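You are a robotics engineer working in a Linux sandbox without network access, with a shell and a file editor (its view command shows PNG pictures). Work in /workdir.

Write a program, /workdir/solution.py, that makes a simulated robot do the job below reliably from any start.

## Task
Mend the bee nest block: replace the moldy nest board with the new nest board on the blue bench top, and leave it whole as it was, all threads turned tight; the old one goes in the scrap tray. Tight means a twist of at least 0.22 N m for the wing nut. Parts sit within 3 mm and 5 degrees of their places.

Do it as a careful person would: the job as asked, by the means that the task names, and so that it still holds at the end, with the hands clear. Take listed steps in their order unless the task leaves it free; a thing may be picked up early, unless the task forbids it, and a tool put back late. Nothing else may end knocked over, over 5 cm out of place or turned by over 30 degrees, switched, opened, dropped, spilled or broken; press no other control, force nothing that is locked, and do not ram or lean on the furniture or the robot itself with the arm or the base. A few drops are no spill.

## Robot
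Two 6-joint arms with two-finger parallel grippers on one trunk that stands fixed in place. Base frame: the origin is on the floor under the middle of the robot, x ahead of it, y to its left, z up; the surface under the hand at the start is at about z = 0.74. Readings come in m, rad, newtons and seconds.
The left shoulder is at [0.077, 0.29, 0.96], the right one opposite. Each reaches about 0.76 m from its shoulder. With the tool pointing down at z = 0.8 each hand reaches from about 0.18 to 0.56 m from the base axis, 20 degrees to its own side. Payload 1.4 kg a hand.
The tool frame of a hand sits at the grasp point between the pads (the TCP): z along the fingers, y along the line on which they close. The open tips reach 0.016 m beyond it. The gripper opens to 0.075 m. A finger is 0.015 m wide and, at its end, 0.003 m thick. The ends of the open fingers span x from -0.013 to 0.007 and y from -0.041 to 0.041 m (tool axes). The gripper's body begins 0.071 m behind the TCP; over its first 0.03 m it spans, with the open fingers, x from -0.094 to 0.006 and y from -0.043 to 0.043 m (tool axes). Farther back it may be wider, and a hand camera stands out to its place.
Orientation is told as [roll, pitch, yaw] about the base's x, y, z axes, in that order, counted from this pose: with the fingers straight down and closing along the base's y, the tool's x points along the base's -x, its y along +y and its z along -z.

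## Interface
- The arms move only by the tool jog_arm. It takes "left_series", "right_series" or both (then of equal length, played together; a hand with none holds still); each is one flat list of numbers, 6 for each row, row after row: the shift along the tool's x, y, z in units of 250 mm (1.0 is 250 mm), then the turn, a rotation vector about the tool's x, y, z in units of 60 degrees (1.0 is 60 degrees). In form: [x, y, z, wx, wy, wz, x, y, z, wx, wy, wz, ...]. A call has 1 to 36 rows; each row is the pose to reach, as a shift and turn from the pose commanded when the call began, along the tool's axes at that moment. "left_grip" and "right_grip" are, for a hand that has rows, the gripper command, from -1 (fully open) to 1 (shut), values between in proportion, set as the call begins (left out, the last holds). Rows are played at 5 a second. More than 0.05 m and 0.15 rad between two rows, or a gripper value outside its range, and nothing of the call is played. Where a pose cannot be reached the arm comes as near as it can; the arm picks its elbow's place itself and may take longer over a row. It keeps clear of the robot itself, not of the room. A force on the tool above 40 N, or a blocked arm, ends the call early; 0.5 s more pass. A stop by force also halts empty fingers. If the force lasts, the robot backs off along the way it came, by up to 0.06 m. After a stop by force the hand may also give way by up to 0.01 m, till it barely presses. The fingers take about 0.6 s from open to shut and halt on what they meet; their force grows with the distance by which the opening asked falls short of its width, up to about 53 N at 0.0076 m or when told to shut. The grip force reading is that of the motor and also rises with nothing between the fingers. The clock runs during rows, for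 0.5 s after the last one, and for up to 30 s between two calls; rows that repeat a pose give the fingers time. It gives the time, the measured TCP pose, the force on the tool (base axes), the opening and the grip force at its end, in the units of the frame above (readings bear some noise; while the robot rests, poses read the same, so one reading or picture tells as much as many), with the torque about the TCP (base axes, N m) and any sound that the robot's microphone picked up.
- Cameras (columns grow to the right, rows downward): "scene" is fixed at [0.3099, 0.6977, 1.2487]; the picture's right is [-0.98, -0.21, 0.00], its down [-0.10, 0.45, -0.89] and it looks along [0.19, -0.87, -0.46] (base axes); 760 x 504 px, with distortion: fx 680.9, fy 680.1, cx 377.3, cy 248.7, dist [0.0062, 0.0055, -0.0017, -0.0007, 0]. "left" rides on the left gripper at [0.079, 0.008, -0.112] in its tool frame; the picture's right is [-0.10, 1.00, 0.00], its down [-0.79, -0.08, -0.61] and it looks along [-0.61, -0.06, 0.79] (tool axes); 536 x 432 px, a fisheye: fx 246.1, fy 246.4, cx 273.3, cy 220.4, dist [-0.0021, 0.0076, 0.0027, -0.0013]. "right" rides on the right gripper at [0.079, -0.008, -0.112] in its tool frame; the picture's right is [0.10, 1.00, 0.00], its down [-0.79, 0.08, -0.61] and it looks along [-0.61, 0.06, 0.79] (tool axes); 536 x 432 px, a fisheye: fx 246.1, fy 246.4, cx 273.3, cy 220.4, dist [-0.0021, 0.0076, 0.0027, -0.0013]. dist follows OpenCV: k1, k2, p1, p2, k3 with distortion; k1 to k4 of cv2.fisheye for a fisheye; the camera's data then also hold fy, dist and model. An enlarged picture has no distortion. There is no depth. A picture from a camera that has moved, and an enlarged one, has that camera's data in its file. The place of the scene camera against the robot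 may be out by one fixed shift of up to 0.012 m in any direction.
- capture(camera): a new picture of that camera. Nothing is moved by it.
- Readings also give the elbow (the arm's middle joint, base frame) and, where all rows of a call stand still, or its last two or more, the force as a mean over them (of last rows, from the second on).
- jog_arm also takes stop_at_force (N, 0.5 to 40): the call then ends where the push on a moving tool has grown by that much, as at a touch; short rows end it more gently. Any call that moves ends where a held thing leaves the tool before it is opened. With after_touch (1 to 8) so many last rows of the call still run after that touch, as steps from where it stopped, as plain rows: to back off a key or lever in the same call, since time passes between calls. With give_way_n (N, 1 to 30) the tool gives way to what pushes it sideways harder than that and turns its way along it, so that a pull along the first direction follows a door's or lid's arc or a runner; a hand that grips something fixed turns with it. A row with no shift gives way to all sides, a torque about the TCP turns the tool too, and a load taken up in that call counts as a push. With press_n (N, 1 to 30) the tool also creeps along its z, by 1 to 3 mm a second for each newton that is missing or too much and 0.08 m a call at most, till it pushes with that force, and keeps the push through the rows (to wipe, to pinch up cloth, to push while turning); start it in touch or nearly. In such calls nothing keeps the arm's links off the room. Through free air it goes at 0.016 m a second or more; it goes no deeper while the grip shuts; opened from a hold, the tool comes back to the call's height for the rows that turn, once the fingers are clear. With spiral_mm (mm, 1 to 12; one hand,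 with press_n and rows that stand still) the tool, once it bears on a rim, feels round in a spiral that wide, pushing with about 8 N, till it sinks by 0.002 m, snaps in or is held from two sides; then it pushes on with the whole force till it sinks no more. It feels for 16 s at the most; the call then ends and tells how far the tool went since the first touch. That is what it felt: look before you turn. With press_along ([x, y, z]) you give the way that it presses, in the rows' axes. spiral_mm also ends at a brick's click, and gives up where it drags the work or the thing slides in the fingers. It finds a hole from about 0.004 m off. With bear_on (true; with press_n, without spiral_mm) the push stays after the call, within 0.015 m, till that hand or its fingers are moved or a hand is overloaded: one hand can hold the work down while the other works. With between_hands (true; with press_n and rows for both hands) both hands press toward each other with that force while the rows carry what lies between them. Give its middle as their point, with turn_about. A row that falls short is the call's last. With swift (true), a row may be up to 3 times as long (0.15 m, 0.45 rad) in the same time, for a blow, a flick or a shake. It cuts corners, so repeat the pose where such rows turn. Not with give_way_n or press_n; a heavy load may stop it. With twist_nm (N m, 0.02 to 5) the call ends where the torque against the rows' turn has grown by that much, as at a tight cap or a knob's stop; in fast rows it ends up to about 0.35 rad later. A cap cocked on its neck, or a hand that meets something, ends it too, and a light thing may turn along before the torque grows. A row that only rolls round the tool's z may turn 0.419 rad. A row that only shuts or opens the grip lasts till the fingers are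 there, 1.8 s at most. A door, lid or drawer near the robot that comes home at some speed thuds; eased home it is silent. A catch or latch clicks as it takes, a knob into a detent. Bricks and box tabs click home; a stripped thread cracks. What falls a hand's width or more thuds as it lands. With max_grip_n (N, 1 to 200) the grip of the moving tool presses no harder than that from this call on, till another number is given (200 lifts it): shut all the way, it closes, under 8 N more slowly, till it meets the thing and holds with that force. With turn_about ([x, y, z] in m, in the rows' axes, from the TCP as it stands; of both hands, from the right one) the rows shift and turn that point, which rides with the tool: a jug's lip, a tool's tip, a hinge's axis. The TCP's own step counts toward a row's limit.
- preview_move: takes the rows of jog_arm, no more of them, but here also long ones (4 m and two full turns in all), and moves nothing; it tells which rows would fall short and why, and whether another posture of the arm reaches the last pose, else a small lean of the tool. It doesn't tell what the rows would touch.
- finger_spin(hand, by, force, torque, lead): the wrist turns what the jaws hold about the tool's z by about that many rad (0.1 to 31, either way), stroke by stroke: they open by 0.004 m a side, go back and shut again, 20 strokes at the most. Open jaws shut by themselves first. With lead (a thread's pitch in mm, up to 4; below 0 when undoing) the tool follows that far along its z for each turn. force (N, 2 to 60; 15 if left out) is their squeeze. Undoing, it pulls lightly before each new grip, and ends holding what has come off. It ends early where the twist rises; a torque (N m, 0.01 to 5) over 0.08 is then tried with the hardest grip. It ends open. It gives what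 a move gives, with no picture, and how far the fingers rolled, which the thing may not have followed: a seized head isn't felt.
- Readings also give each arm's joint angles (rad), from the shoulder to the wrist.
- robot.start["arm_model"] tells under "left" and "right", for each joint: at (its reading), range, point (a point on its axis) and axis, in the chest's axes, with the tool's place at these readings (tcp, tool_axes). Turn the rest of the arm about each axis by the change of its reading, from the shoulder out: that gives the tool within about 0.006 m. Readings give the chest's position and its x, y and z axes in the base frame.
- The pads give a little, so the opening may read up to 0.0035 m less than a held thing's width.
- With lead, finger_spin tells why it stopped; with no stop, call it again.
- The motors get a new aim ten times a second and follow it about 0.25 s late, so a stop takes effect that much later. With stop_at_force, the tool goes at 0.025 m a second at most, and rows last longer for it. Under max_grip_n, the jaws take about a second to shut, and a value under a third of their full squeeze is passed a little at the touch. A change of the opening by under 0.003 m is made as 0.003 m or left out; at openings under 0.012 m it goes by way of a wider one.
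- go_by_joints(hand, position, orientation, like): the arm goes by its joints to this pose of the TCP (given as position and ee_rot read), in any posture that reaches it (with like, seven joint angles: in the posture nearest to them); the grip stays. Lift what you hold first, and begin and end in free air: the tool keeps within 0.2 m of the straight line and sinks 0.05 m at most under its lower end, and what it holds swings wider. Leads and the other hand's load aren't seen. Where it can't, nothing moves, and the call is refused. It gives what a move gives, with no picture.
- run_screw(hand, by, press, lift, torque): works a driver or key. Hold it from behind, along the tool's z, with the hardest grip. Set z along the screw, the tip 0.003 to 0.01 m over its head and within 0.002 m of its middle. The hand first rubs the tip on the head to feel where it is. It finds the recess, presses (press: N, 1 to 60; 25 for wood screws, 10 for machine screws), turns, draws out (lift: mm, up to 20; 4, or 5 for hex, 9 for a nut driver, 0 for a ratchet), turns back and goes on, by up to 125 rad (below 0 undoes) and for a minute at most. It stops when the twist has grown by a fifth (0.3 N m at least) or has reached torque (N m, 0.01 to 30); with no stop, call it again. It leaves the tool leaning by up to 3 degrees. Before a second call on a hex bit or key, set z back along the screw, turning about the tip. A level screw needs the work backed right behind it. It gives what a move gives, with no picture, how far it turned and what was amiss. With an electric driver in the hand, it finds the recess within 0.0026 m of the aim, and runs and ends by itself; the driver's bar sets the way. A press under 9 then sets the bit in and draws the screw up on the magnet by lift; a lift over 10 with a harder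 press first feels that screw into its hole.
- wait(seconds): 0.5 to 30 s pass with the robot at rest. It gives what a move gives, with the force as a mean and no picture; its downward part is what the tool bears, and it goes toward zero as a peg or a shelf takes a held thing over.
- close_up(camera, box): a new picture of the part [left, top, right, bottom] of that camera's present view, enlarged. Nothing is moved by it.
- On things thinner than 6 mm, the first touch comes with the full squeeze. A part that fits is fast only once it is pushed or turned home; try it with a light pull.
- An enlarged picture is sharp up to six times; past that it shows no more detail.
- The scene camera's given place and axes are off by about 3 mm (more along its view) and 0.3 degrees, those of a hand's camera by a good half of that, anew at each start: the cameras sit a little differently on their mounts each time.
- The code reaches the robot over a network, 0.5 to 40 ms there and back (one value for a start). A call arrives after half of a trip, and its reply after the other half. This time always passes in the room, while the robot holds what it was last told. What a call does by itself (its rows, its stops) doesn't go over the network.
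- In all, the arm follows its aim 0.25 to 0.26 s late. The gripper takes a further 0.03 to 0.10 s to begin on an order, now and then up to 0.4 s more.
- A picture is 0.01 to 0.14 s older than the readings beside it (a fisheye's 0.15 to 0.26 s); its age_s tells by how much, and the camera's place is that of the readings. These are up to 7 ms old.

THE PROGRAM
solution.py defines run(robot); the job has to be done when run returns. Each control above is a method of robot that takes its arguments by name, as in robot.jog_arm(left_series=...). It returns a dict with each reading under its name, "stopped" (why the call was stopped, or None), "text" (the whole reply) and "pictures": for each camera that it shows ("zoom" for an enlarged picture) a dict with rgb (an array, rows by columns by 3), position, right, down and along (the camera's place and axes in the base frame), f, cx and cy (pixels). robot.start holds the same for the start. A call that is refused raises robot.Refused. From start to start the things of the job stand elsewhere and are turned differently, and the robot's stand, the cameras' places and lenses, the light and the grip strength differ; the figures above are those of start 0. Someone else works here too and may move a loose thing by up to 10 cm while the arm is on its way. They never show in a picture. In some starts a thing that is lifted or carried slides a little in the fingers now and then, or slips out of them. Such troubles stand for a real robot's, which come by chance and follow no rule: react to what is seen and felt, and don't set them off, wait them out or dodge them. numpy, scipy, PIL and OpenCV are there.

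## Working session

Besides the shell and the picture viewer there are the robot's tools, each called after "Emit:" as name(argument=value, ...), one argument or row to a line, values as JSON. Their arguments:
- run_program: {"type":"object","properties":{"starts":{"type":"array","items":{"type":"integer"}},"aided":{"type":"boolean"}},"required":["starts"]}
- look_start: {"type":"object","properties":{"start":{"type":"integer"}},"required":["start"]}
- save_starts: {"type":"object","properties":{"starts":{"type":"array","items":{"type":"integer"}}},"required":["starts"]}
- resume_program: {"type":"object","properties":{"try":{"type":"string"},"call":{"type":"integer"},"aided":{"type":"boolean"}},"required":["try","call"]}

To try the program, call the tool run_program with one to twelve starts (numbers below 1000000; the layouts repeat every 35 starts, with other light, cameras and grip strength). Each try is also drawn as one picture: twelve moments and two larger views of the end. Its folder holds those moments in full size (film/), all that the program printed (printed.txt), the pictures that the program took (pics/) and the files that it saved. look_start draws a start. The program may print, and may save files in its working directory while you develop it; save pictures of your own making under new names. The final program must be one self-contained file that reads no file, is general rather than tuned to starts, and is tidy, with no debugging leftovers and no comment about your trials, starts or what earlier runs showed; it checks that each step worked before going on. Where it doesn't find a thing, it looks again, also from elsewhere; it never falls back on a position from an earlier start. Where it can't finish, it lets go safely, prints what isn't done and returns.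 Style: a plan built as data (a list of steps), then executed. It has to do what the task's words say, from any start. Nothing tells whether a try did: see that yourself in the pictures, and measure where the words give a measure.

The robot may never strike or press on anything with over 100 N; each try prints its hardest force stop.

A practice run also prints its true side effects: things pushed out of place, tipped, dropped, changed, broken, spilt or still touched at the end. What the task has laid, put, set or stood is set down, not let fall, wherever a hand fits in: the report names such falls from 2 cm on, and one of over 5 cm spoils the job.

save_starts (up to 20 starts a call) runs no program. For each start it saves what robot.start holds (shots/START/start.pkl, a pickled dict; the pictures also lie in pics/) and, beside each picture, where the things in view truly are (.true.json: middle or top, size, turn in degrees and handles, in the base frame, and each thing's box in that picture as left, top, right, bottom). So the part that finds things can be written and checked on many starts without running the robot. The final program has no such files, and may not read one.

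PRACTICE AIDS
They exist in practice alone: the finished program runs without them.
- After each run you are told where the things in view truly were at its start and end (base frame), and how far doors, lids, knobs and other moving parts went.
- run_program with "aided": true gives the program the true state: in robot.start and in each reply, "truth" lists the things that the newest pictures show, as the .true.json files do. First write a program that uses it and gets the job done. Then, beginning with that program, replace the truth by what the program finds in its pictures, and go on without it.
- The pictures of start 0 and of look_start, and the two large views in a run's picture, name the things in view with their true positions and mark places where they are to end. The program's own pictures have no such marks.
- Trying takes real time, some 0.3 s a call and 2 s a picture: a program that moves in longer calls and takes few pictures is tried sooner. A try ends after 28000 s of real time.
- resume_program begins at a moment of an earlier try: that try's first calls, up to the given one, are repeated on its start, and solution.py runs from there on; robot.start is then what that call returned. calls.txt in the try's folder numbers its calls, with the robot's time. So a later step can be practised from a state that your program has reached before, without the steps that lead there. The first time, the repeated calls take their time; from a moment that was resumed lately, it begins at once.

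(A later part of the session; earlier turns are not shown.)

Emit:
run_program(
  starts=[199,200,201,202,203,204,205,206,207,208,209,210],
)

```text
start 199: the program ran to its end; ended at 1389 s after 845 calls; force stops 0; side effects: none; picture: runs/035_start199/film.png
truly, at the start (base frame, m): nest board middle [0.405, 0.035, 0.769], turned -30.0 degrees; nest board middle [0.405, 0.035, 0.784], turned -30.0 degrees; nest board middle [0.474, 0.254, 0.747], turned 141.0 degrees; nest board middle [0.405, 0.035, 0.814], turned -30.0 degrees; nest board middle [0.405, 0.035, 0.829], turned -30.0 degrees; roof board middle [0.405, 0.035, 0.845], turned -30.0 degrees; wing nut middle [0.376, -0.015, 0.862], turned -30.0 degrees; wing nut middle [0.434, 0.085, 0.862], turned -30.0 degrees; moldy nest board middle [0.405, 0.035, 0.799], turned -30.0 degrees; scrap tray top [0.421, -0.232, 0.744], turned -75.0 degrees; nest block foot middle [0.405, 0.035, 0.804], turned -30.0 degrees; scrap tray middle [0.421, -0.232, 0.751], turned -75.0 degrees; escape cone middle [0.27, -0.4, 0.766], turned -90.0 degrees; escape cone middle [0.27, -0.47, 0.766], turned -90.0 degrees; short batten middle [0.457, -0.427, 0.749], turned 0.0 degrees; short batten middle [0.457, -0.48, 0.749], turned 0.0 degrees
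truly, at the end (base frame, m): nest board middle [0.406, 0.035, 0.769], turned -30.0 degrees; nest board middle [0.406, 0.035, 0.784], turned -30.0 degrees; nest board middle [0.406, 0.035, 0.799], turned 150.0 degrees; nest board middle [0.406, 0.035, 0.814], turned -30.0 degrees; nest board middle [0.406, 0.035, 0.829], turned -30.0 degrees; roof board middle [0.406, 0.035, 0.844], turned -30.0 degrees; wing nut middle [0.377, -0.015, 0.862], turned 27.0 degrees; wing nut middle [0.434, 0.085, 0.862], turned 50.0 degrees; moldy nest board middle [0.42, -0.235, 0.751], turned -75.0 degrees; scrap tray top [0.421, -0.232, 0.744], turned -75.0 degrees; escape cone middle [0.27, -0.4, 0.766], turned -90.0 degrees; escape cone middle [0.27, -0.47, 0.766], turned -90.0 degrees; short batten middle [0.457, -0.427, 0.749], turned 0.0 degrees; mini hive roof middle [0.32, 0.65, 0.755], turned -90.0 degrees; short batten middle [0.457, -0.48, 0.749], turned 0.0 degrees; frame feeder middle [0.5, 0.532, 0.795], turned -90.0 degrees
done: find the things on the bench
done: tell which board is moldy
done: note where the block stands
done: bring the block within easy reach
done: take off wing nut 1
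done: take off wing nut 2
done: lay the roof aside
done: lay nest board 5 aside
done: lay nest board 4 aside
done: put the moldy board in the scrap tray
done: put the new nest board on the block
done: put nest board 4 on the block
done: put nest board 5 on the block
done: put the roof on the block
done: screw wing nut 1 on
done: screw wing nut 2 on
done: tighten wing nut 1
done: tighten wing nut 2
done: check that wing nut 1 is still tight
done: check that wing nut 2 is still tight
done: put the block back in its place
done: look the block over
done: take the hands away
The nest block is mended.

start 200: the program ran to its end; ended at 1659 s after 1021 calls; force stops 0; side effects: none; picture: runs/035_start200/film.png
truly, at the start (base frame, m): nest board middle [0.505, -0.065, 0.769], turned -30.0 degrees; nest board middle [0.505, -0.065, 0.784], turned -30.0 degrees; nest board middle [0.428, 0.141, 0.747], turned -96.0 degrees; nest board middle [0.505, -0.065, 0.814], turned -30.0 degrees; nest board middle [0.505, -0.065, 0.829], turned -30.0 degrees; roof board middle [0.505, -0.065, 0.845], turned -30.0 degrees; wing nut middle [0.476, -0.115, 0.862], turned -30.0 degrees; wing nut middle [0.534, -0.015, 0.862], turned -30.0 degrees; moldy nest board middle [0.505, -0.065, 0.799], turned -30.0 degrees; scrap tray top [0.539, -0.292, 0.744], turned -73.0 degrees; nest block foot middle [0.505, -0.065, 0.804], turned -30.0 degrees; scrap tray middle [0.539, -0.292, 0.751], turned -73.0 degrees; escape cone middle [0.37, -0.5, 0.766], turned -90.0 degrees
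truly, at the end (base frame, m): nest board middle [0.505, -0.066, 0.769], turned -30.0 degrees; nest board middle [0.505, -0.066, 0.784], turned -30.0 degrees; nest board middle [0.505, -0.066, 0.799], turned 150.0 degrees; nest board middle [0.505, -0.066, 0.814], turned -30.0 degrees; nest board middle [0.505, -0.066, 0.829], turned -30.0 degrees; roof board middle [0.505, -0.066, 0.844], turned -30.0 degrees; wing nut middle [0.475, -0.116, 0.862], turned 90.0 degrees; wing nut middle [0.534, -0.016, 0.862], turned 34.0 degrees; moldy nest board middle [0.539, -0.295, 0.751], turned -73.0 degrees; scrap tray top [0.539, -0.292, 0.744], turned -73.0 degrees; escape cone middle [0.37, -0.5, 0.766], turned -90.0 degrees; escape cone middle [0.37, -0.57, 0.766], turned -90.0 degrees; frame feeder middle [0.6, 0.432, 0.795], turned -90.0 degrees; scrap tray middle [0.539, -0.292, 0.751], turned -73.0 degrees
done: find the things on the bench
done: tell which board is moldy
done: note where the block stands
done: bring the block within easy reach
trying to take off wing nut 1: wing nut 1 is not in the fingers
done: take off wing nut 1
done: take off wing nut 2
done: lay the roof aside
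done: lay nest board 5 aside
done: lay nest board 4 aside
done: put the moldy board in the scrap tray
done: put the new nest board on the block
done: put nest board 4 on the block
done: put nest board 5 on the block
done: put the roof on the block
trying to screw wing nut 1 on: wing nut 1 is not where it was
done: screw wing nut 1 on
done: screw wing nut 2 on
done: tighten wing nut 1
done: tighten wing nut 2
done: check that wing nut 1 is still tight
done: check that wing nut 2 is still tight
done: put the block back in its place
done: look the block over
done: take the hands away
The nest block is mended.

start 201: the program ran to its end; ended at 1553 s after 916 calls; force stops 0; side effects: none; picture: runs/035_start201/film.png
truly, at the start (base frame, m): nest board middle [0.505, 0.035, 0.769], turned -30.0 degrees; nest board middle [0.505, 0.035, 0.784], turned -30.0 degrees; nest board middle [0.493, 0.258, 0.747], turned 60.0 degrees; nest board middle [0.505, 0.035, 0.814], turned -30.0 degrees; nest board middle [0.505, 0.035, 0.829], turned -30.0 degrees; roof board middle [0.505, 0.035, 0.845], turned -30.0 degrees; wing nut middle [0.476, -0.015, 0.862], turned -30.0 degrees; wing nut middle [0.534, 0.085, 0.862], turned -30.0 degrees; moldy nest board middle [0.505, 0.035, 0.799], turned -30.0 degrees; scrap tray top [0.563, -0.239, 0.744], turned -58.0 degrees; nest block foot middle [0.505, 0.035, 0.804], turned -30.0 degrees; escape cone middle [0.37, -0.4, 0.766], turned -90.0 degrees; scrap tray middle [0.563, -0.239, 0.751], turned -58.0 degrees
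truly, at the end (base frame, m): nest board middle [0.505, 0.035, 0.769], turned -30.0 degrees; nest board middle [0.505, 0.035, 0.784], turned -30.0 degrees; nest board middle [0.505, 0.036, 0.799], turned -30.0 degrees; nest board middle [0.505, 0.035, 0.814], turned -30.0 degrees; nest board middle [0.505, 0.035, 0.829], turned -30.0 degrees; roof board middle [0.505, 0.035, 0.844], turned -30.0 degrees; wing nut middle [0.476, -0.016, 0.862], turned -74.0 degrees; wing nut middle [0.533, 0.085, 0.862], turned 44.0 degrees; moldy nest board middle [0.567, -0.239, 0.751], turned -58.0 degrees; scrap tray top [0.563, -0.239, 0.744], turned -58.0 degrees; escape cone middle [0.37, -0.4, 0.766], turned -90.0 degrees; escape cone middle [0.37, -0.47, 0.766], turned -90.0 degrees; mini hive roof middle [0.42, 0.65, 0.755], turned -90.0 degrees; short batten middle [0.557, -0.427, 0.749], turned 0.0 degrees; short batten middle [0.557, -0.48, 0.749], turned 0.0 degrees
done: find the things on the bench
done: tell which board is moldy
done: note where the block stands
done: bring the block within easy reach
done: take off wing nut 1
done: take off wing nut 2
done: lay the roof aside
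done: lay nest board 5 aside
done: lay nest board 4 aside
done: put the moldy board in the scrap tray
done: put the new nest board on the block
done: put nest board 4 on the block
done: put nest board 5 on the block
done: put the roof on the block
done: screw wing nut 1 on
done: screw wing nut 2 on
done: tighten wing nut 1
done: tighten wing nut 2
done: check that wing nut 1 is still tight
done: check that wing nut 2 is still tight
done: put the block back in its place
done: look the block over
done: take the hands away
The nest block is mended.

start 202: the program ran to its end; ended at 635 s after 406 calls; force stops 0; side effects: none; picture: runs/035_start202/film.png
truly, at the start (base frame, m): nest board middle [0.405, -0.065, 0.769], turned -30.0 degrees; nest board middle [0.405, -0.065, 0.784], turned -30.0 degrees; nest board middle [0.525, 0.129, 0.747], turned 83.0 degrees; nest board middle [0.405, -0.065, 0.814], turned -30.0 degrees; nest board middle [0.405, -0.065, 0.829], turned -30.0 degrees; roof board middle [0.405, -0.065, 0.845], turned -30.0 degrees; wing nut middle [0.376, -0.115, 0.862], turned -30.0 degrees; wing nut middle [0.434, -0.015, 0.862], turned -30.0 degrees; moldy nest board middle [0.405, -0.065, 0.799], turned -30.0 degrees; scrap tray top [0.493, -0.326, 0.744], turned -88.0 degrees; nest block foot middle [0.405, -0.065, 0.804], turned -30.0 degrees; scrap tray middle [0.493, -0.326, 0.751], turned -88.0 degrees; escape cone middle [0.27, -0.5, 0.766], turned -90.0 degrees
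truly, at the end (base frame, m): nest board middle [0.405, -0.065, 0.769], turned -30.0 degrees; nest board middle [0.405, -0.065, 0.784], turned -30.0 degrees; nest board middle [0.526, 0.129, 0.747], turned 83.0 degrees; nest board middle [0.524, 0.125, 0.762], turned 82.0 degrees; nest board middle [0.524, 0.125, 0.777], turned 83.0 degrees; roof board middle [0.522, -0.137, 0.748], turned -50.0 degrees; wing nut middle [0.302, -0.198, 0.749], turned -79.0 degrees; wing nut middle [0.341, 0.06, 0.749], turned 61.0 degrees; moldy nest board middle [0.405, -0.065, 0.799], turned -30.0 degrees; scrap tray top [0.493, -0.326, 0.744], turned -88.0 degrees; escape cone middle [0.27, -0.5, 0.766], turned -90.0 degrees; escape cone middle [0.27, -0.57, 0.766], turned -90.0 degrees; mini hive roof middle [0.32, 0.55, 0.755], turned -90.0 degrees; mini frame middle [0.5, 0.477, 0.795], turned -90.0 degrees; frame feeder middle [0.5, 0.432, 0.795], turned -90.0 degrees; mini frame middle [0.5, 0.522, 0.795], turned -90.0 degrees
done: find the things on the bench
done: tell which board is moldy
done: note where the block stands
done: bring the block within easy reach
done: take off wing nut 1
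done: take off wing nut 2
done: lay the roof aside
trying to lay nest board 5 aside: the right arm stopped short: stopped in row 5 (right hand): the held thing left the tool; the commanded pose is now the measured one
trying to lay nest board 5 aside: nest board 5 is not where it was
done: lay nest board 5 aside
trying to lay nest board 4 aside: nest board 4 is not where it was
trying to lay nest board 4 aside: there is no free spot within reach for nest board 4
trying to lay nest board 4 aside: there is no free spot within reach for nest board 4
trying to lay nest board 4 aside: there is no free spot within reach for nest board 4
trying to lay nest board 4 aside: there is no free spot within reach for nest board 4
trying to lay nest board 4 aside: there is no free spot within reach for nest board 4
trying to lay nest board 4 aside: there is no free spot within reach for nest board 4
trying to lay nest board 4 aside: there is no free spot within reach for nest board 4
trying to lay nest board 4 aside: there is no free spot within reach for nest board 4
trying to lay nest board 4 aside: there is no free spot within reach for nest board 4
trying to lay nest board 4 aside: there is no free spot within reach for nest board 4
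trying to lay nest board 4 aside: there is no free spot within reach for nest board 4
trying to lay nest board 4 aside: there is no free spot within reach for nest board 4
trying to lay nest board 4 aside: there is no free spot within reach for nest board 4
trying to lay nest board 4 aside: there is no free spot within reach for nest board 4
trying to lay nest board 4 aside: there is no free spot within reach for nest board 4
not done: lay nest board 4 aside; put the moldy board in the scrap tray; put the new nest board on the block; put nest board 4 on the block; put nest board 5 on the block; put the roof on the block; screw wing nut 1 on; screw wing nut 2 on; tighten wing nut 1; tighten wing nut 2; check that wing nut 1 is still tight; check that wing nut 2 is still tight; put the block back in its place; look the block over
done: take the hands away
The nest block is not mended.

start 203: the program ran to its end; ended at 1385 s after 830 calls; force stops 0; side effects: none; picture: runs/035_start203/film.png
truly, at the start (base frame, m): nest board middle [0.455, 0.035, 0.769], turned -30.0 degrees; nest board middle [0.455, 0.035, 0.784], turned -30.0 degrees; nest board middle [0.544, 0.271, 0.747], turned 87.0 degrees; nest board middle [0.455, 0.035, 0.814], turned -30.0 degrees; nest board middle [0.455, 0.035, 0.829], turned -30.0 degrees; roof board middle [0.455, 0.035, 0.845], turned -30.0 degrees; wing nut middle [0.426, -0.015, 0.862], turned -30.0 degrees; wing nut middle [0.484, 0.085, 0.862], turned -30.0 degrees; moldy nest board middle [0.455, 0.035, 0.799], turned -30.0 degrees; scrap tray top [0.462, -0.227, 0.744], turned -79.0 degrees; nest block foot middle [0.455, 0.035, 0.804], turned -30.0 degrees; scrap tray middle [0.462,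 -0.227, 0.751], turned -79.0 degrees; escape cone middle [0.32, -0.4, 0.766], turned -90.0 degrees
truly, at the end (base frame, m): nest board middle [0.454, 0.034, 0.769], turned -30.0 degrees; nest board middle [0.454, 0.034, 0.784], turned -30.0 degrees; nest board middle [0.454, 0.035, 0.799], turned -30.0 degrees; nest board middle [0.454, 0.035, 0.814], turned -30.0 degrees; nest board middle [0.453, 0.034, 0.829], turned -30.0 degrees; roof board middle [0.454, 0.034, 0.844], turned -30.0 degrees; wing nut middle [0.425, -0.016, 0.862], turned 106.0 degrees; wing nut middle [0.483, 0.084, 0.862], turned 40.0 degrees; moldy nest board middle [0.461, -0.226, 0.751], turned -79.0 degrees; scrap tray top [0.462, -0.227, 0.744], turned -79.0 degrees; escape cone middle [0.32, -0.4, 0.766], turned -90.0 degrees; escape cone middle [0.32, -0.47, 0.766], turned -90.0 degrees; mini hive roof middle [0.37, 0.65, 0.755], turned -90.0 degrees; short batten middle [0.507, -0.427, 0.749], turned 0.0 degrees; short batten middle [0.507, -0.48, 0.749], turned 0.0 degrees; scrap tray middle [0.462, -0.227, 0.751], turned -79.0 degrees
done: find the things on the bench
done: tell which board is moldy
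done: note where the block stands
done: bring the block within easy reach
done: take off wing nut 1
done: take off wing nut 2
done: lay the roof aside
done: lay nest board 5 aside
done: lay nest board 4 aside
done: put the moldy board in the scrap tray
done: put the new nest board on the block
done: put nest board 4 on the block
done: put nest board 5 on the block
done: put the roof on the block
done: screw wing nut 1 on
done: screw wing nut 2 on
done: tighten wing nut 1
done: tighten wing nut 2
done: check that wing nut 1 is still tight
done: check that wing nut 2 is still tight
done: put the block back in its place
done: look the block over
done: take the hands away
The nest block is mended.

start 204: the program ran to its end; ended at 1510 s after 925 calls; force stops 0; side effects: none; picture: runs/035_start204/film.png
truly, at the start (base frame, m): nest board middle [0.455, 0.035, 0.769], turned -30.0 degrees; nest board middle [0.455, 0.035, 0.784], turned -30.0 degrees; nest board middle [0.506, 0.238, 0.747], turned -162.0 degrees; nest board middle [0.455, 0.035, 0.814], turned -30.0 degrees; nest board middle [0.455, 0.035, 0.829], turned -30.0 degrees; roof board middle [0.455, 0.035, 0.845], turned -30.0 degrees; wing nut middle [0.426, -0.015, 0.862], turned -30.0 degrees; wing nut middle [0.484, 0.085, 0.862], turned -30.0 degrees; moldy nest board middle [0.455, 0.035, 0.799], turned -30.0 degrees; scrap tray top [0.419, -0.233, 0.744], turned -67.0 degrees; scrap tray middle [0.419, -0.233, 0.751], turned -67.0 degrees; nest block foot middle [0.455, 0.035, 0.804], turned -30.0 degrees; escape cone middle [0.32, -0.4, 0.766], turned -90.0 degrees; escape cone middle [0.32, -0.47, 0.766], turned -90.0 degrees; short batten middle [0.507,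 -0.427, 0.749], turned 0.0 degrees
truly, at the end (base frame, m): nest board middle [0.456, 0.036, 0.769], turned -30.0 degrees; nest board middle [0.456, 0.036, 0.784], turned -30.0 degrees; nest board middle [0.456, 0.035, 0.799], turned 150.0 degrees; nest board middle [0.456, 0.035, 0.814], turned -30.0 degrees; nest board middle [0.456, 0.035, 0.829], turned -30.0 degrees; roof board middle [0.455, 0.035, 0.844], turned -30.0 degrees; wing nut middle [0.426, -0.014, 0.862], turned -72.0 degrees; wing nut middle [0.485, 0.086, 0.862], turned 44.0 degrees; moldy nest board middle [0.421, -0.235, 0.751], turned -67.0 degrees; scrap tray top [0.419, -0.233, 0.744], turned -67.0 degrees; escape cone middle [0.32, -0.4, 0.766], turned -90.0 degrees; escape cone middle [0.32, -0.47, 0.766], turned -90.0 degrees; scrap tray middle [0.419, -0.233, 0.751], turned -67.0 degrees; mini hive roof middle [0.37, 0.65, 0.755], turned -90.0 degrees; short batten middle [0.507, -0.427, 0.749], turned 0.0 degrees; short batten middle [0.507, -0.48, 0.749], turned 0.0 degrees
done: find the things on the bench
done: tell which board is moldy
done: note where the block stands
done: bring the block within easy reach
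done: take off wing nut 1
done: take off wing nut 2
done: lay the roof aside
done: lay nest board 5 aside
done: lay nest board 4 aside
done: put the moldy board in the scrap tray
done: put the new nest board on the block
done: put nest board 4 on the block
done: put nest board 5 on the block
done: put the roof on the block
done: screw wing nut 1 on
trying to screw wing nut 2 on: wing nut 2 is not where it was
done: screw wing nut 2 on
done: tighten wing nut 1
done: tighten wing nut 2
done: check that wing nut 1 is still tight
done: check that wing nut 2 is still tight
done: put the block back in its place
done: look the block over
done: take the hands away
The nest block is mended.

start 205: the program ran to its end; ended at 629 s after 379 calls; force stops 0; side effects: none; picture: runs/035_start205/film.png
truly, at the start (base frame, m): nest board middle [0.405, -0.065, 0.769], turned -30.0 degrees; nest board middle [0.405, -0.065, 0.784], turned -30.0 degrees; nest board middle [0.559, 0.11, 0.747], turned -12.0 degrees; nest board middle [0.405, -0.065, 0.814], turned -30.0 degrees; nest board middle [0.405, -0.065, 0.829], turned -30.0 degrees; roof board middle [0.405, -0.065, 0.845], turned -30.0 degrees; wing nut middle [0.376, -0.115, 0.862], turned -30.0 degrees; wing nut middle [0.434, -0.015, 0.862], turned -30.0 degrees; moldy nest board middle [0.405, -0.065, 0.799], turned -30.0 degrees; scrap tray top [0.434, -0.299, 0.744], turned -58.0 degrees; nest block foot middle [0.405, -0.065, 0.804], turned -30.0 degrees; scrap tray middle [0.434, -0.299, 0.751], turned -58.0 degrees; escape cone middle [0.27, -0.5, 0.766], turned -90.0 degrees
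truly, at the end (base frame, m): nest board middle [0.399, -0.069, 0.769], turned -30.0 degrees; nest board middle [0.399, -0.069, 0.784], turned -30.0 degrees; nest board middle [0.596, 0.046, 0.747], turned -13.0 degrees; nest board middle [0.36, 0.121, 0.778], turned -90.0 degrees; nest board middle [0.361, 0.121, 0.763], turned -90.0 degrees; roof board middle [0.361, 0.121, 0.748], turned -90.0 degrees; wing nut middle [0.318, -0.217, 0.749], turned -60.0 degrees; wing nut middle [0.321, 0.04, 0.749], turned 60.0 degrees; moldy nest board middle [0.434, -0.3, 0.751], turned -57.0 degrees; scrap tray top [0.434, -0.299, 0.744], turned -58.0 degrees; escape cone middle [0.27, -0.5, 0.766], turned -90.0 degrees; escape cone middle [0.27, -0.57, 0.766], turned -90.0 degrees; scrap tray middle [0.434, -0.299, 0.751], turned -58.0 degrees; short batten middle [0.457, -0.527, 0.749], turned 0.0 degrees; short batten middle [0.457, -0.58, 0.749], turned 0.0 degrees
done: find the things on the bench
done: tell which board is moldy
done: note where the block stands
done: bring the block within easy reach
done: take off wing nut 1
done: take off wing nut 2
done: lay the roof aside
done: lay nest board 5 aside
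done: lay nest board 4 aside
done: put the moldy board in the scrap tray
trying to put the new nest board on the block: the new nest board is not where it was
trying to put the new nest board on the block: there is no free spot within reach for the new nest board
trying to put the new nest board on the block: there is no free spot within reach for the new nest board
trying to put the new nest board on the block: there is no free spot within reach for the new nest board
trying to put the new nest board on the block: there is no free spot within reach for the new nest board
trying to put the new nest board on the block: there is no free spot within reach for the new nest board
trying to put the new nest board on the block: there is no free spot within reach for the new nest board
trying to put the new nest board on the block: there is no free spot within reach for the new nest board
trying to put the new nest board on the block: there is no free spot within reach for the new nest board
trying to put the new nest board on the block: there is no free spot within reach for the new nest board
trying to put the new nest board on the block: there is no free spot within reach for the new nest board
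trying to put the new nest board on the block: there is no free spot within reach for the new nest board
trying to put the new nest board on the block: there is no free spot within reach for the new nest board
trying to put the new nest board on the block: there is no free spot within reach for the new nest board
trying to put the new nest board on the block: there is no free spot within reach for the new nest board
trying to put the new nest board on the block: there is no free spot within reach for the new nest board
not done: put the new nest board on the block; put nest board 4 on the block; put nest board 5 on the block; put the roof on the block; screw wing nut 1 on; screw wing nut 2 on; tighten wing nut 1; tighten wing nut 2; check that wing nut 1 is still tight; check that wing nut 2 is still tight; put the block back in its place; look the block over
done: take the hands away
The nest block is not mended.

start 206: the program ran to its end; ended at 1387 s after 842 calls; force stops 0; side effects: none; picture: runs/035_start206/film.png
truly, at the start (base frame, m): nest board middle [0.405, -0.065, 0.769], turned -30.0 degrees; nest board middle [0.405, -0.065, 0.784], turned -30.0 degrees; nest board middle [0.446, 0.136, 0.747], turned 102.0 degrees; nest board middle [0.405, -0.065, 0.814], turned -30.0 degrees; nest board middle [0.405, -0.065, 0.829], turned -30.0 degrees; roof board middle [0.405, -0.065, 0.845], turned -30.0 degrees; wing nut middle [0.376, -0.115, 0.862], turned -30.0 degrees; wing nut middle [0.434, -0.015, 0.862], turned -30.0 degrees; moldy nest board middle [0.405, -0.065, 0.799], turned -30.0 degrees; scrap tray top [0.356, -0.339, 0.744], turned -80.0 degrees; nest block foot middle [0.405, -0.065, 0.804], turned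 -30.0 degrees; scrap tray middle [0.356, -0.339, 0.751], turned -80.0 degrees; escape cone middle [0.27, -0.5, 0.766], turned -90.0 degrees
truly, at the end (base frame, m): nest board middle [0.405, -0.065, 0.769], turned -30.0 degrees; nest board middle [0.405, -0.065, 0.784], turned -30.0 degrees; nest board middle [0.405, -0.065, 0.799], turned -30.0 degrees; nest board middle [0.405, -0.065, 0.814], turned -30.0 degrees; nest board middle [0.405, -0.065, 0.829], turned -30.0 degrees; roof board middle [0.405, -0.065, 0.844], turned -30.0 degrees; wing nut middle [0.376, -0.115, 0.862], turned 102.0 degrees; wing nut middle [0.434, -0.014, 0.862], turned -71.0 degrees; moldy nest board middle [0.356, -0.342, 0.751], turned -80.0 degrees; scrap tray top [0.356, -0.339, 0.744], turned -80.0 degrees; escape cone middle [0.27, -0.5, 0.766], turned -90.0 degrees; escape cone middle [0.27, -0.57, 0.766], turned -90.0 degrees; scrap tray middle [0.356, -0.339, 0.751], turned -80.0 degrees; mini hive roof middle [0.32, 0.55, 0.755], turned -90.0 degrees; mini frame middle [0.5, 0.477, 0.795], turned -90.0 degrees; frame feeder middle [0.5, 0.432, 0.795], turned -90.0 degrees
done: find the things on the bench
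done: tell which board is moldy
done: note where the block stands
done: bring the block within easy reach
done: take off wing nut 1
done: take off wing nut 2
done: lay the roof aside
done: lay nest board 5 aside
done: lay nest board 4 aside
done: put the moldy board in the scrap tray
done: put the new nest board on the block
done: put nest board 4 on the block
done: put nest board 5 on the block
done: put the roof on the block
done: screw wing nut 1 on
done: screw wing nut 2 on
done: tighten wing nut 1
done: tighten wing nut 2
done: check that wing nut 1 is still tight
done: check that wing nut 2 is still tight
done: put the block back in its place
done: look the block over
done: take the hands away
The nest block is mended.

start 207: the program ran to its end; ended at 1435 s after 877 calls; force stops 0; side effects: none; picture: runs/035_start207/film.png
truly, at the start (base frame, m): nest board middle [0.405, 0.085, 0.769], turned -30.0 degrees; nest board middle [0.405, 0.085, 0.784], turned -30.0 degrees; nest board middle [0.509, 0.315, 0.747], turned -133.0 degrees; nest board middle [0.405, 0.085, 0.814], turned -30.0 degrees; nest board middle [0.405, 0.085, 0.829], turned -30.0 degrees; roof board middle [0.405, 0.085, 0.845], turned -30.0 degrees; wing nut middle [0.376, 0.035, 0.862], turned -30.0 degrees; wing nut middle [0.434, 0.135, 0.862], turned -30.0 degrees; moldy nest board middle [0.405, 0.085, 0.799], turned -30.0 degrees; scrap tray top [0.462, -0.165, 0.744], turned -92.0 degrees; nest block foot middle [0.405, 0.085, 0.804], turned -30.0 degrees; scrap tray middle [0.462, -0.165, 0.751], turned -92.0 degrees; escape cone middle [0.27, -0.35, 0.766], turned -90.0 degrees; escape cone middle [0.27, -0.42, 0.766], turned -90.0 degrees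; short batten middle [0.457, -0.377, 0.749], turned 0.0 degrees
truly, at the end (base frame, m): nest board middle [0.406, 0.085, 0.769], turned -30.0 degrees; nest board middle [0.406, 0.085, 0.784], turned -30.0 degrees; nest board middle [0.406, 0.085, 0.799], turned 150.0 degrees; nest board middle [0.406, 0.085, 0.814], turned -30.0 degrees; nest board middle [0.406, 0.086, 0.829], turned -30.0 degrees; roof board middle [0.406, 0.086, 0.844], turned -30.0 degrees; wing nut middle [0.377, 0.035, 0.862], turned 21.0 degrees; wing nut middle [0.435, 0.135, 0.862], turned 48.0 degrees; moldy nest board middle [0.462, -0.166, 0.751], turned -92.0 degrees; scrap tray top [0.462, -0.165, 0.744], turned -92.0 degrees; escape cone middle [0.27, -0.42, 0.766], turned -90.0 degrees; escape cone middle [0.27, -0.35, 0.766], turned -90.0 degrees; short batten middle [0.457, -0.43, 0.749], turned 0.0 degrees; short batten middle [0.457, -0.377, 0.749], turned 0.0 degrees; mini hive roof middle [0.32, 0.7, 0.755], turned -90.0 degrees; frame feeder middle [0.5, 0.582, 0.795], turned -90.0 degrees
done: find the things on the bench
done: tell which board is moldy
done: note where the block stands
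done: bring the block within easy reach
done: take off wing nut 1
done: take off wing nut 2
done: lay the roof aside
done: lay nest board 5 aside
done: lay nest board 4 aside
done: put the moldy board in the scrap tray
done: put the new nest board on the block
done: put nest board 4 on the block
trying to put nest board 5 on the block: the left arm stopped short: stopped in row 8 (left hand): the held thing left the tool; the commanded pose is now the measured one
done: put nest board 5 on the block
done: put the roof on the block
done: screw wing nut 1 on
trying to screw wing nut 2 on: wing nut 2 is not where it was
done: screw wing nut 2 on
done: tighten wing nut 1
done: tighten wing nut 2
done: check that wing nut 1 is still tight
done: check that wing nut 2 is still tight
done: put the block back in its place
done: look the block over
done: take the hands away
The nest block is mended.

start 208: the program ran to its end; ended at 1361 s after 820 calls; force stops 0; side effects: none; picture: runs/035_start208/film.png
truly, at the start (base frame, m): nest board middle [0.455, 0.085, 0.769], turned -30.0 degrees; nest board middle [0.455, 0.085, 0.784], turned -30.0 degrees; nest board middle [0.519, 0.395, 0.747], turned -173.0 degrees; nest board middle [0.455, 0.085, 0.814], turned -30.0 degrees; nest board middle [0.455, 0.085, 0.829], turned -30.0 degrees; roof board middle [0.455, 0.085, 0.845], turned -30.0 degrees; wing nut middle [0.426, 0.035, 0.862], turned -30.0 degrees; wing nut middle [0.484, 0.135, 0.862], turned -30.0 degrees; moldy nest board middle [0.455, 0.085, 0.799], turned -30.0 degrees; scrap tray top [0.428, -0.175, 0.744], turned -106.0 degrees; nest block foot middle [0.455, 0.085, 0.804], turned -30.0 degrees; scrap tray middle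 [0.428, -0.175, 0.751], turned -106.0 degrees; escape cone middle [0.32, -0.35, 0.766], turned -90.0 degrees; escape cone middle [0.32, -0.42, 0.766], turned -90.0 degrees
truly, at the end (base frame, m): nest board middle [0.456, 0.086, 0.769], turned -31.0 degrees; nest board middle [0.456, 0.086, 0.784], turned -31.0 degrees; nest board middle [0.456, 0.087, 0.799], turned 149.0 degrees; nest board middle [0.456, 0.087, 0.814], turned -31.0 degrees; nest board middle [0.456, 0.087, 0.829], turned -31.0 degrees; roof board middle [0.456, 0.087, 0.844], turned -30.0 degrees; wing nut middle [0.426, 0.036, 0.862], turned -146.0 degrees; wing nut middle [0.485, 0.136, 0.862], turned 47.0 degrees; moldy nest board middle [0.429, -0.177, 0.751], turned -106.0 degrees; scrap tray top [0.428, -0.175, 0.744], turned -106.0 degrees; escape cone middle [0.32, -0.42, 0.766], turned -90.0 degrees; escape cone middle [0.32, -0.35, 0.766], turned -90.0 degrees; short batten middle [0.507, -0.43, 0.749], turned 0.0 degrees; short batten middle [0.507, -0.377, 0.749], turned 0.0 degrees; long batten middle [0.297, -0.735, 0.749], turned -90.0 degrees; mini hive roof middle [0.37, 0.7, 0.755], turned -90.0 degrees
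done: find the things on the bench
done: tell which board is moldy
done: note where the block stands
done: bring the block within easy reach
done: take off wing nut 1
done: take off wing nut 2
done: lay the roof aside
done: lay nest board 5 aside
done: lay nest board 4 aside
done: put the moldy board in the scrap tray
done: put the new nest board on the block
done: put nest board 4 on the block
done: put nest board 5 on the block
done: put the roof on the block
done: screw wing nut 1 on
done: screw wing nut 2 on
done: tighten wing nut 1
done: tighten wing nut 2
done: check that wing nut 1 is still tight
done: check that wing nut 2 is still tight
done: put the block back in its place
done: look the block over
done: take the hands away
The nest block is mended.

start 209: the program ran to its end; ended at 1415 s after 873 calls; force stops 0; side effects: none; picture: runs/035_start209/film.png
truly, at the start (base frame, m): nest board middle [0.405, 0.035, 0.769], turned -30.0 degrees; nest board middle [0.405, 0.035, 0.784], turned -30.0 degrees; nest board middle [0.37, 0.234, 0.747], turned 103.0 degrees; nest board middle [0.405, 0.035, 0.814], turned -30.0 degrees; nest board middle [0.405, 0.035, 0.829], turned -30.0 degrees; roof board middle [0.405, 0.035, 0.845], turned -30.0 degrees; wing nut middle [0.376, -0.015, 0.862], turned -30.0 degrees; wing nut middle [0.434, 0.085, 0.862], turned -30.0 degrees; moldy nest board middle [0.405, 0.035, 0.799], turned -30.0 degrees; scrap tray top [0.371, -0.246, 0.744], turned -66.0 degrees; nest block foot middle [0.405, 0.035, 0.804], turned -30.0 degrees; scrap tray middle [0.371, -0.246, 0.751], turned -66.0 degrees; escape cone middle [0.27, -0.4, 0.766], turned -90.0 degrees; short batten middle [0.457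, -0.427, 0.749], turned 0.0 degrees; escape cone middle [0.27, -0.47, 0.766], turned -90.0 degrees; leaflet middle [0.689, 0.01, 0.873], turned -91.0 degrees
truly, at the end (base frame, m): nest board middle [0.405, 0.036, 0.769], turned -30.0 degrees; nest board middle [0.405, 0.036, 0.784], turned -30.0 degrees; nest board middle [0.405, 0.036, 0.799], turned 150.0 degrees; nest board middle [0.405, 0.036, 0.814], turned -30.0 degrees; nest board middle [0.405, 0.036, 0.829], turned -30.0 degrees; roof board middle [0.406, 0.036, 0.844], turned -30.0 degrees; wing nut middle [0.377, -0.014, 0.862], turned -72.0 degrees; wing nut middle [0.435, 0.087, 0.862], turned 42.0 degrees; moldy nest board middle [0.372, -0.249, 0.751], turned -66.0 degrees; scrap tray top [0.371, -0.246, 0.744], turned -66.0 degrees; escape cone middle [0.27, -0.4, 0.766], turned -90.0 degrees; escape cone middle [0.27, -0.47, 0.766], turned -90.0 degrees; scrap tray middle [0.371, -0.246, 0.751], turned -66.0 degrees; short batten middle [0.457, -0.427, 0.749], turned 0.0 degrees; short batten middle [0.457, -0.48, 0.749], turned 0.0 degrees; mini hive roof middle [0.32, 0.65, 0.755], turned -90.0 degrees
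done: find the things on the bench
done: tell which board is moldy
done: note where the block stands
done: bring the block within easy reach
done: take off wing nut 1
done: take off wing nut 2
done: lay the roof aside
done: lay nest board 5 aside
done: lay nest board 4 aside
done: put the moldy board in the scrap tray
done: put the new nest board on the block
done: put nest board 4 on the block
done: put nest board 5 on the block
done: put the roof on the block
done: screw wing nut 1 on
done: screw wing nut 2 on
done: tighten wing nut 1
done: tighten wing nut 2
done: check that wing nut 1 is still tight
done: check that wing nut 2 is still tight
done: put the block back in its place
done: look the block over
done: take the hands away
The nest block is mended.

start 210: the program ran to its end; ended at 1471 s after 870 calls; force stops 0; side effects: none; picture: runs/035_start210/film.png
truly, at the start (base frame, m): nest board middle [0.455, 0.035, 0.769], turned -30.0 degrees; nest board middle [0.455, 0.035, 0.784], turned -30.0 degrees; nest board middle [0.565, 0.192, 0.747], turned -88.0 degrees; nest board middle [0.455, 0.035, 0.814], turned -30.0 degrees; nest board middle [0.455, 0.035, 0.829], turned -30.0 degrees; roof board middle [0.455, 0.035, 0.845], turned -30.0 degrees; wing nut middle [0.426, -0.015, 0.862], turned -30.0 degrees; wing nut middle [0.484, 0.085, 0.862], turned -30.0 degrees; moldy nest board middle [0.455, 0.035, 0.799], turned -30.0 degrees; scrap tray top [0.561, -0.199, 0.744], turned -118.0 degrees; nest block foot middle [0.455, 0.035, 0.804], turned -30.0 degrees; escape cone middle [0.32, -0.4, 0.766], turned -90.0 degrees; scrap tray middle [0.561, -0.199, 0.751], turned -118.0 degrees
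truly, at the end (base frame, m): nest board middle [0.454, 0.034, 0.769], turned -30.0 degrees; nest board middle [0.454, 0.035, 0.784], turned -30.0 degrees; nest board middle [0.454, 0.035, 0.799], turned 150.0 degrees; nest board middle [0.454, 0.035, 0.814], turned -30.0 degrees; nest board middle [0.454, 0.035, 0.829], turned -30.0 degrees; roof board middle [0.454, 0.034, 0.844], turned -30.0 degrees; wing nut middle [0.425, -0.016, 0.862], turned 105.0 degrees; wing nut middle [0.483, 0.084, 0.862], turned 54.0 degrees; moldy nest board middle [0.566, -0.199, 0.751], turned -118.0 degrees; scrap tray top [0.561, -0.199, 0.744], turned -118.0 degrees; escape cone middle [0.32, -0.4, 0.766], turned -90.0 degrees; escape cone middle [0.32, -0.47, 0.766], turned -90.0 degrees; mini hive roof middle [0.37, 0.65, 0.755], turned -90.0 degrees; short batten middle [0.507, -0.427, 0.749], turned 0.0 degrees; short batten middle [0.507, -0.48, 0.749], turned 0.0 degrees; frame feeder middle [0.55, 0.533, 0.795], turned -90.0 degrees
done: find the things on the bench
done: tell which board is moldy
done: note where the block stands
done: bring the block within easy reach
done: take off wing nut 1
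done: take off wing nut 2
done: lay the roof aside
done: lay nest board 5 aside
done: lay nest board 4 aside
done: put the moldy board in the scrap tray
done: put the new nest board on the block
done: put nest board 4 on the block
done: put nest board 5 on the block
done: put the roof on the block
done: screw wing nut 1 on
done: screw wing nut 2 on
done: tighten wing nut 1
done: tighten wing nut 2
done: check that wing nut 1 is still tight
done: check that wing nut 2 is still tight
done: put the block back in its place
done: look the block over
done: take the hands away
The nest block is mended.
```

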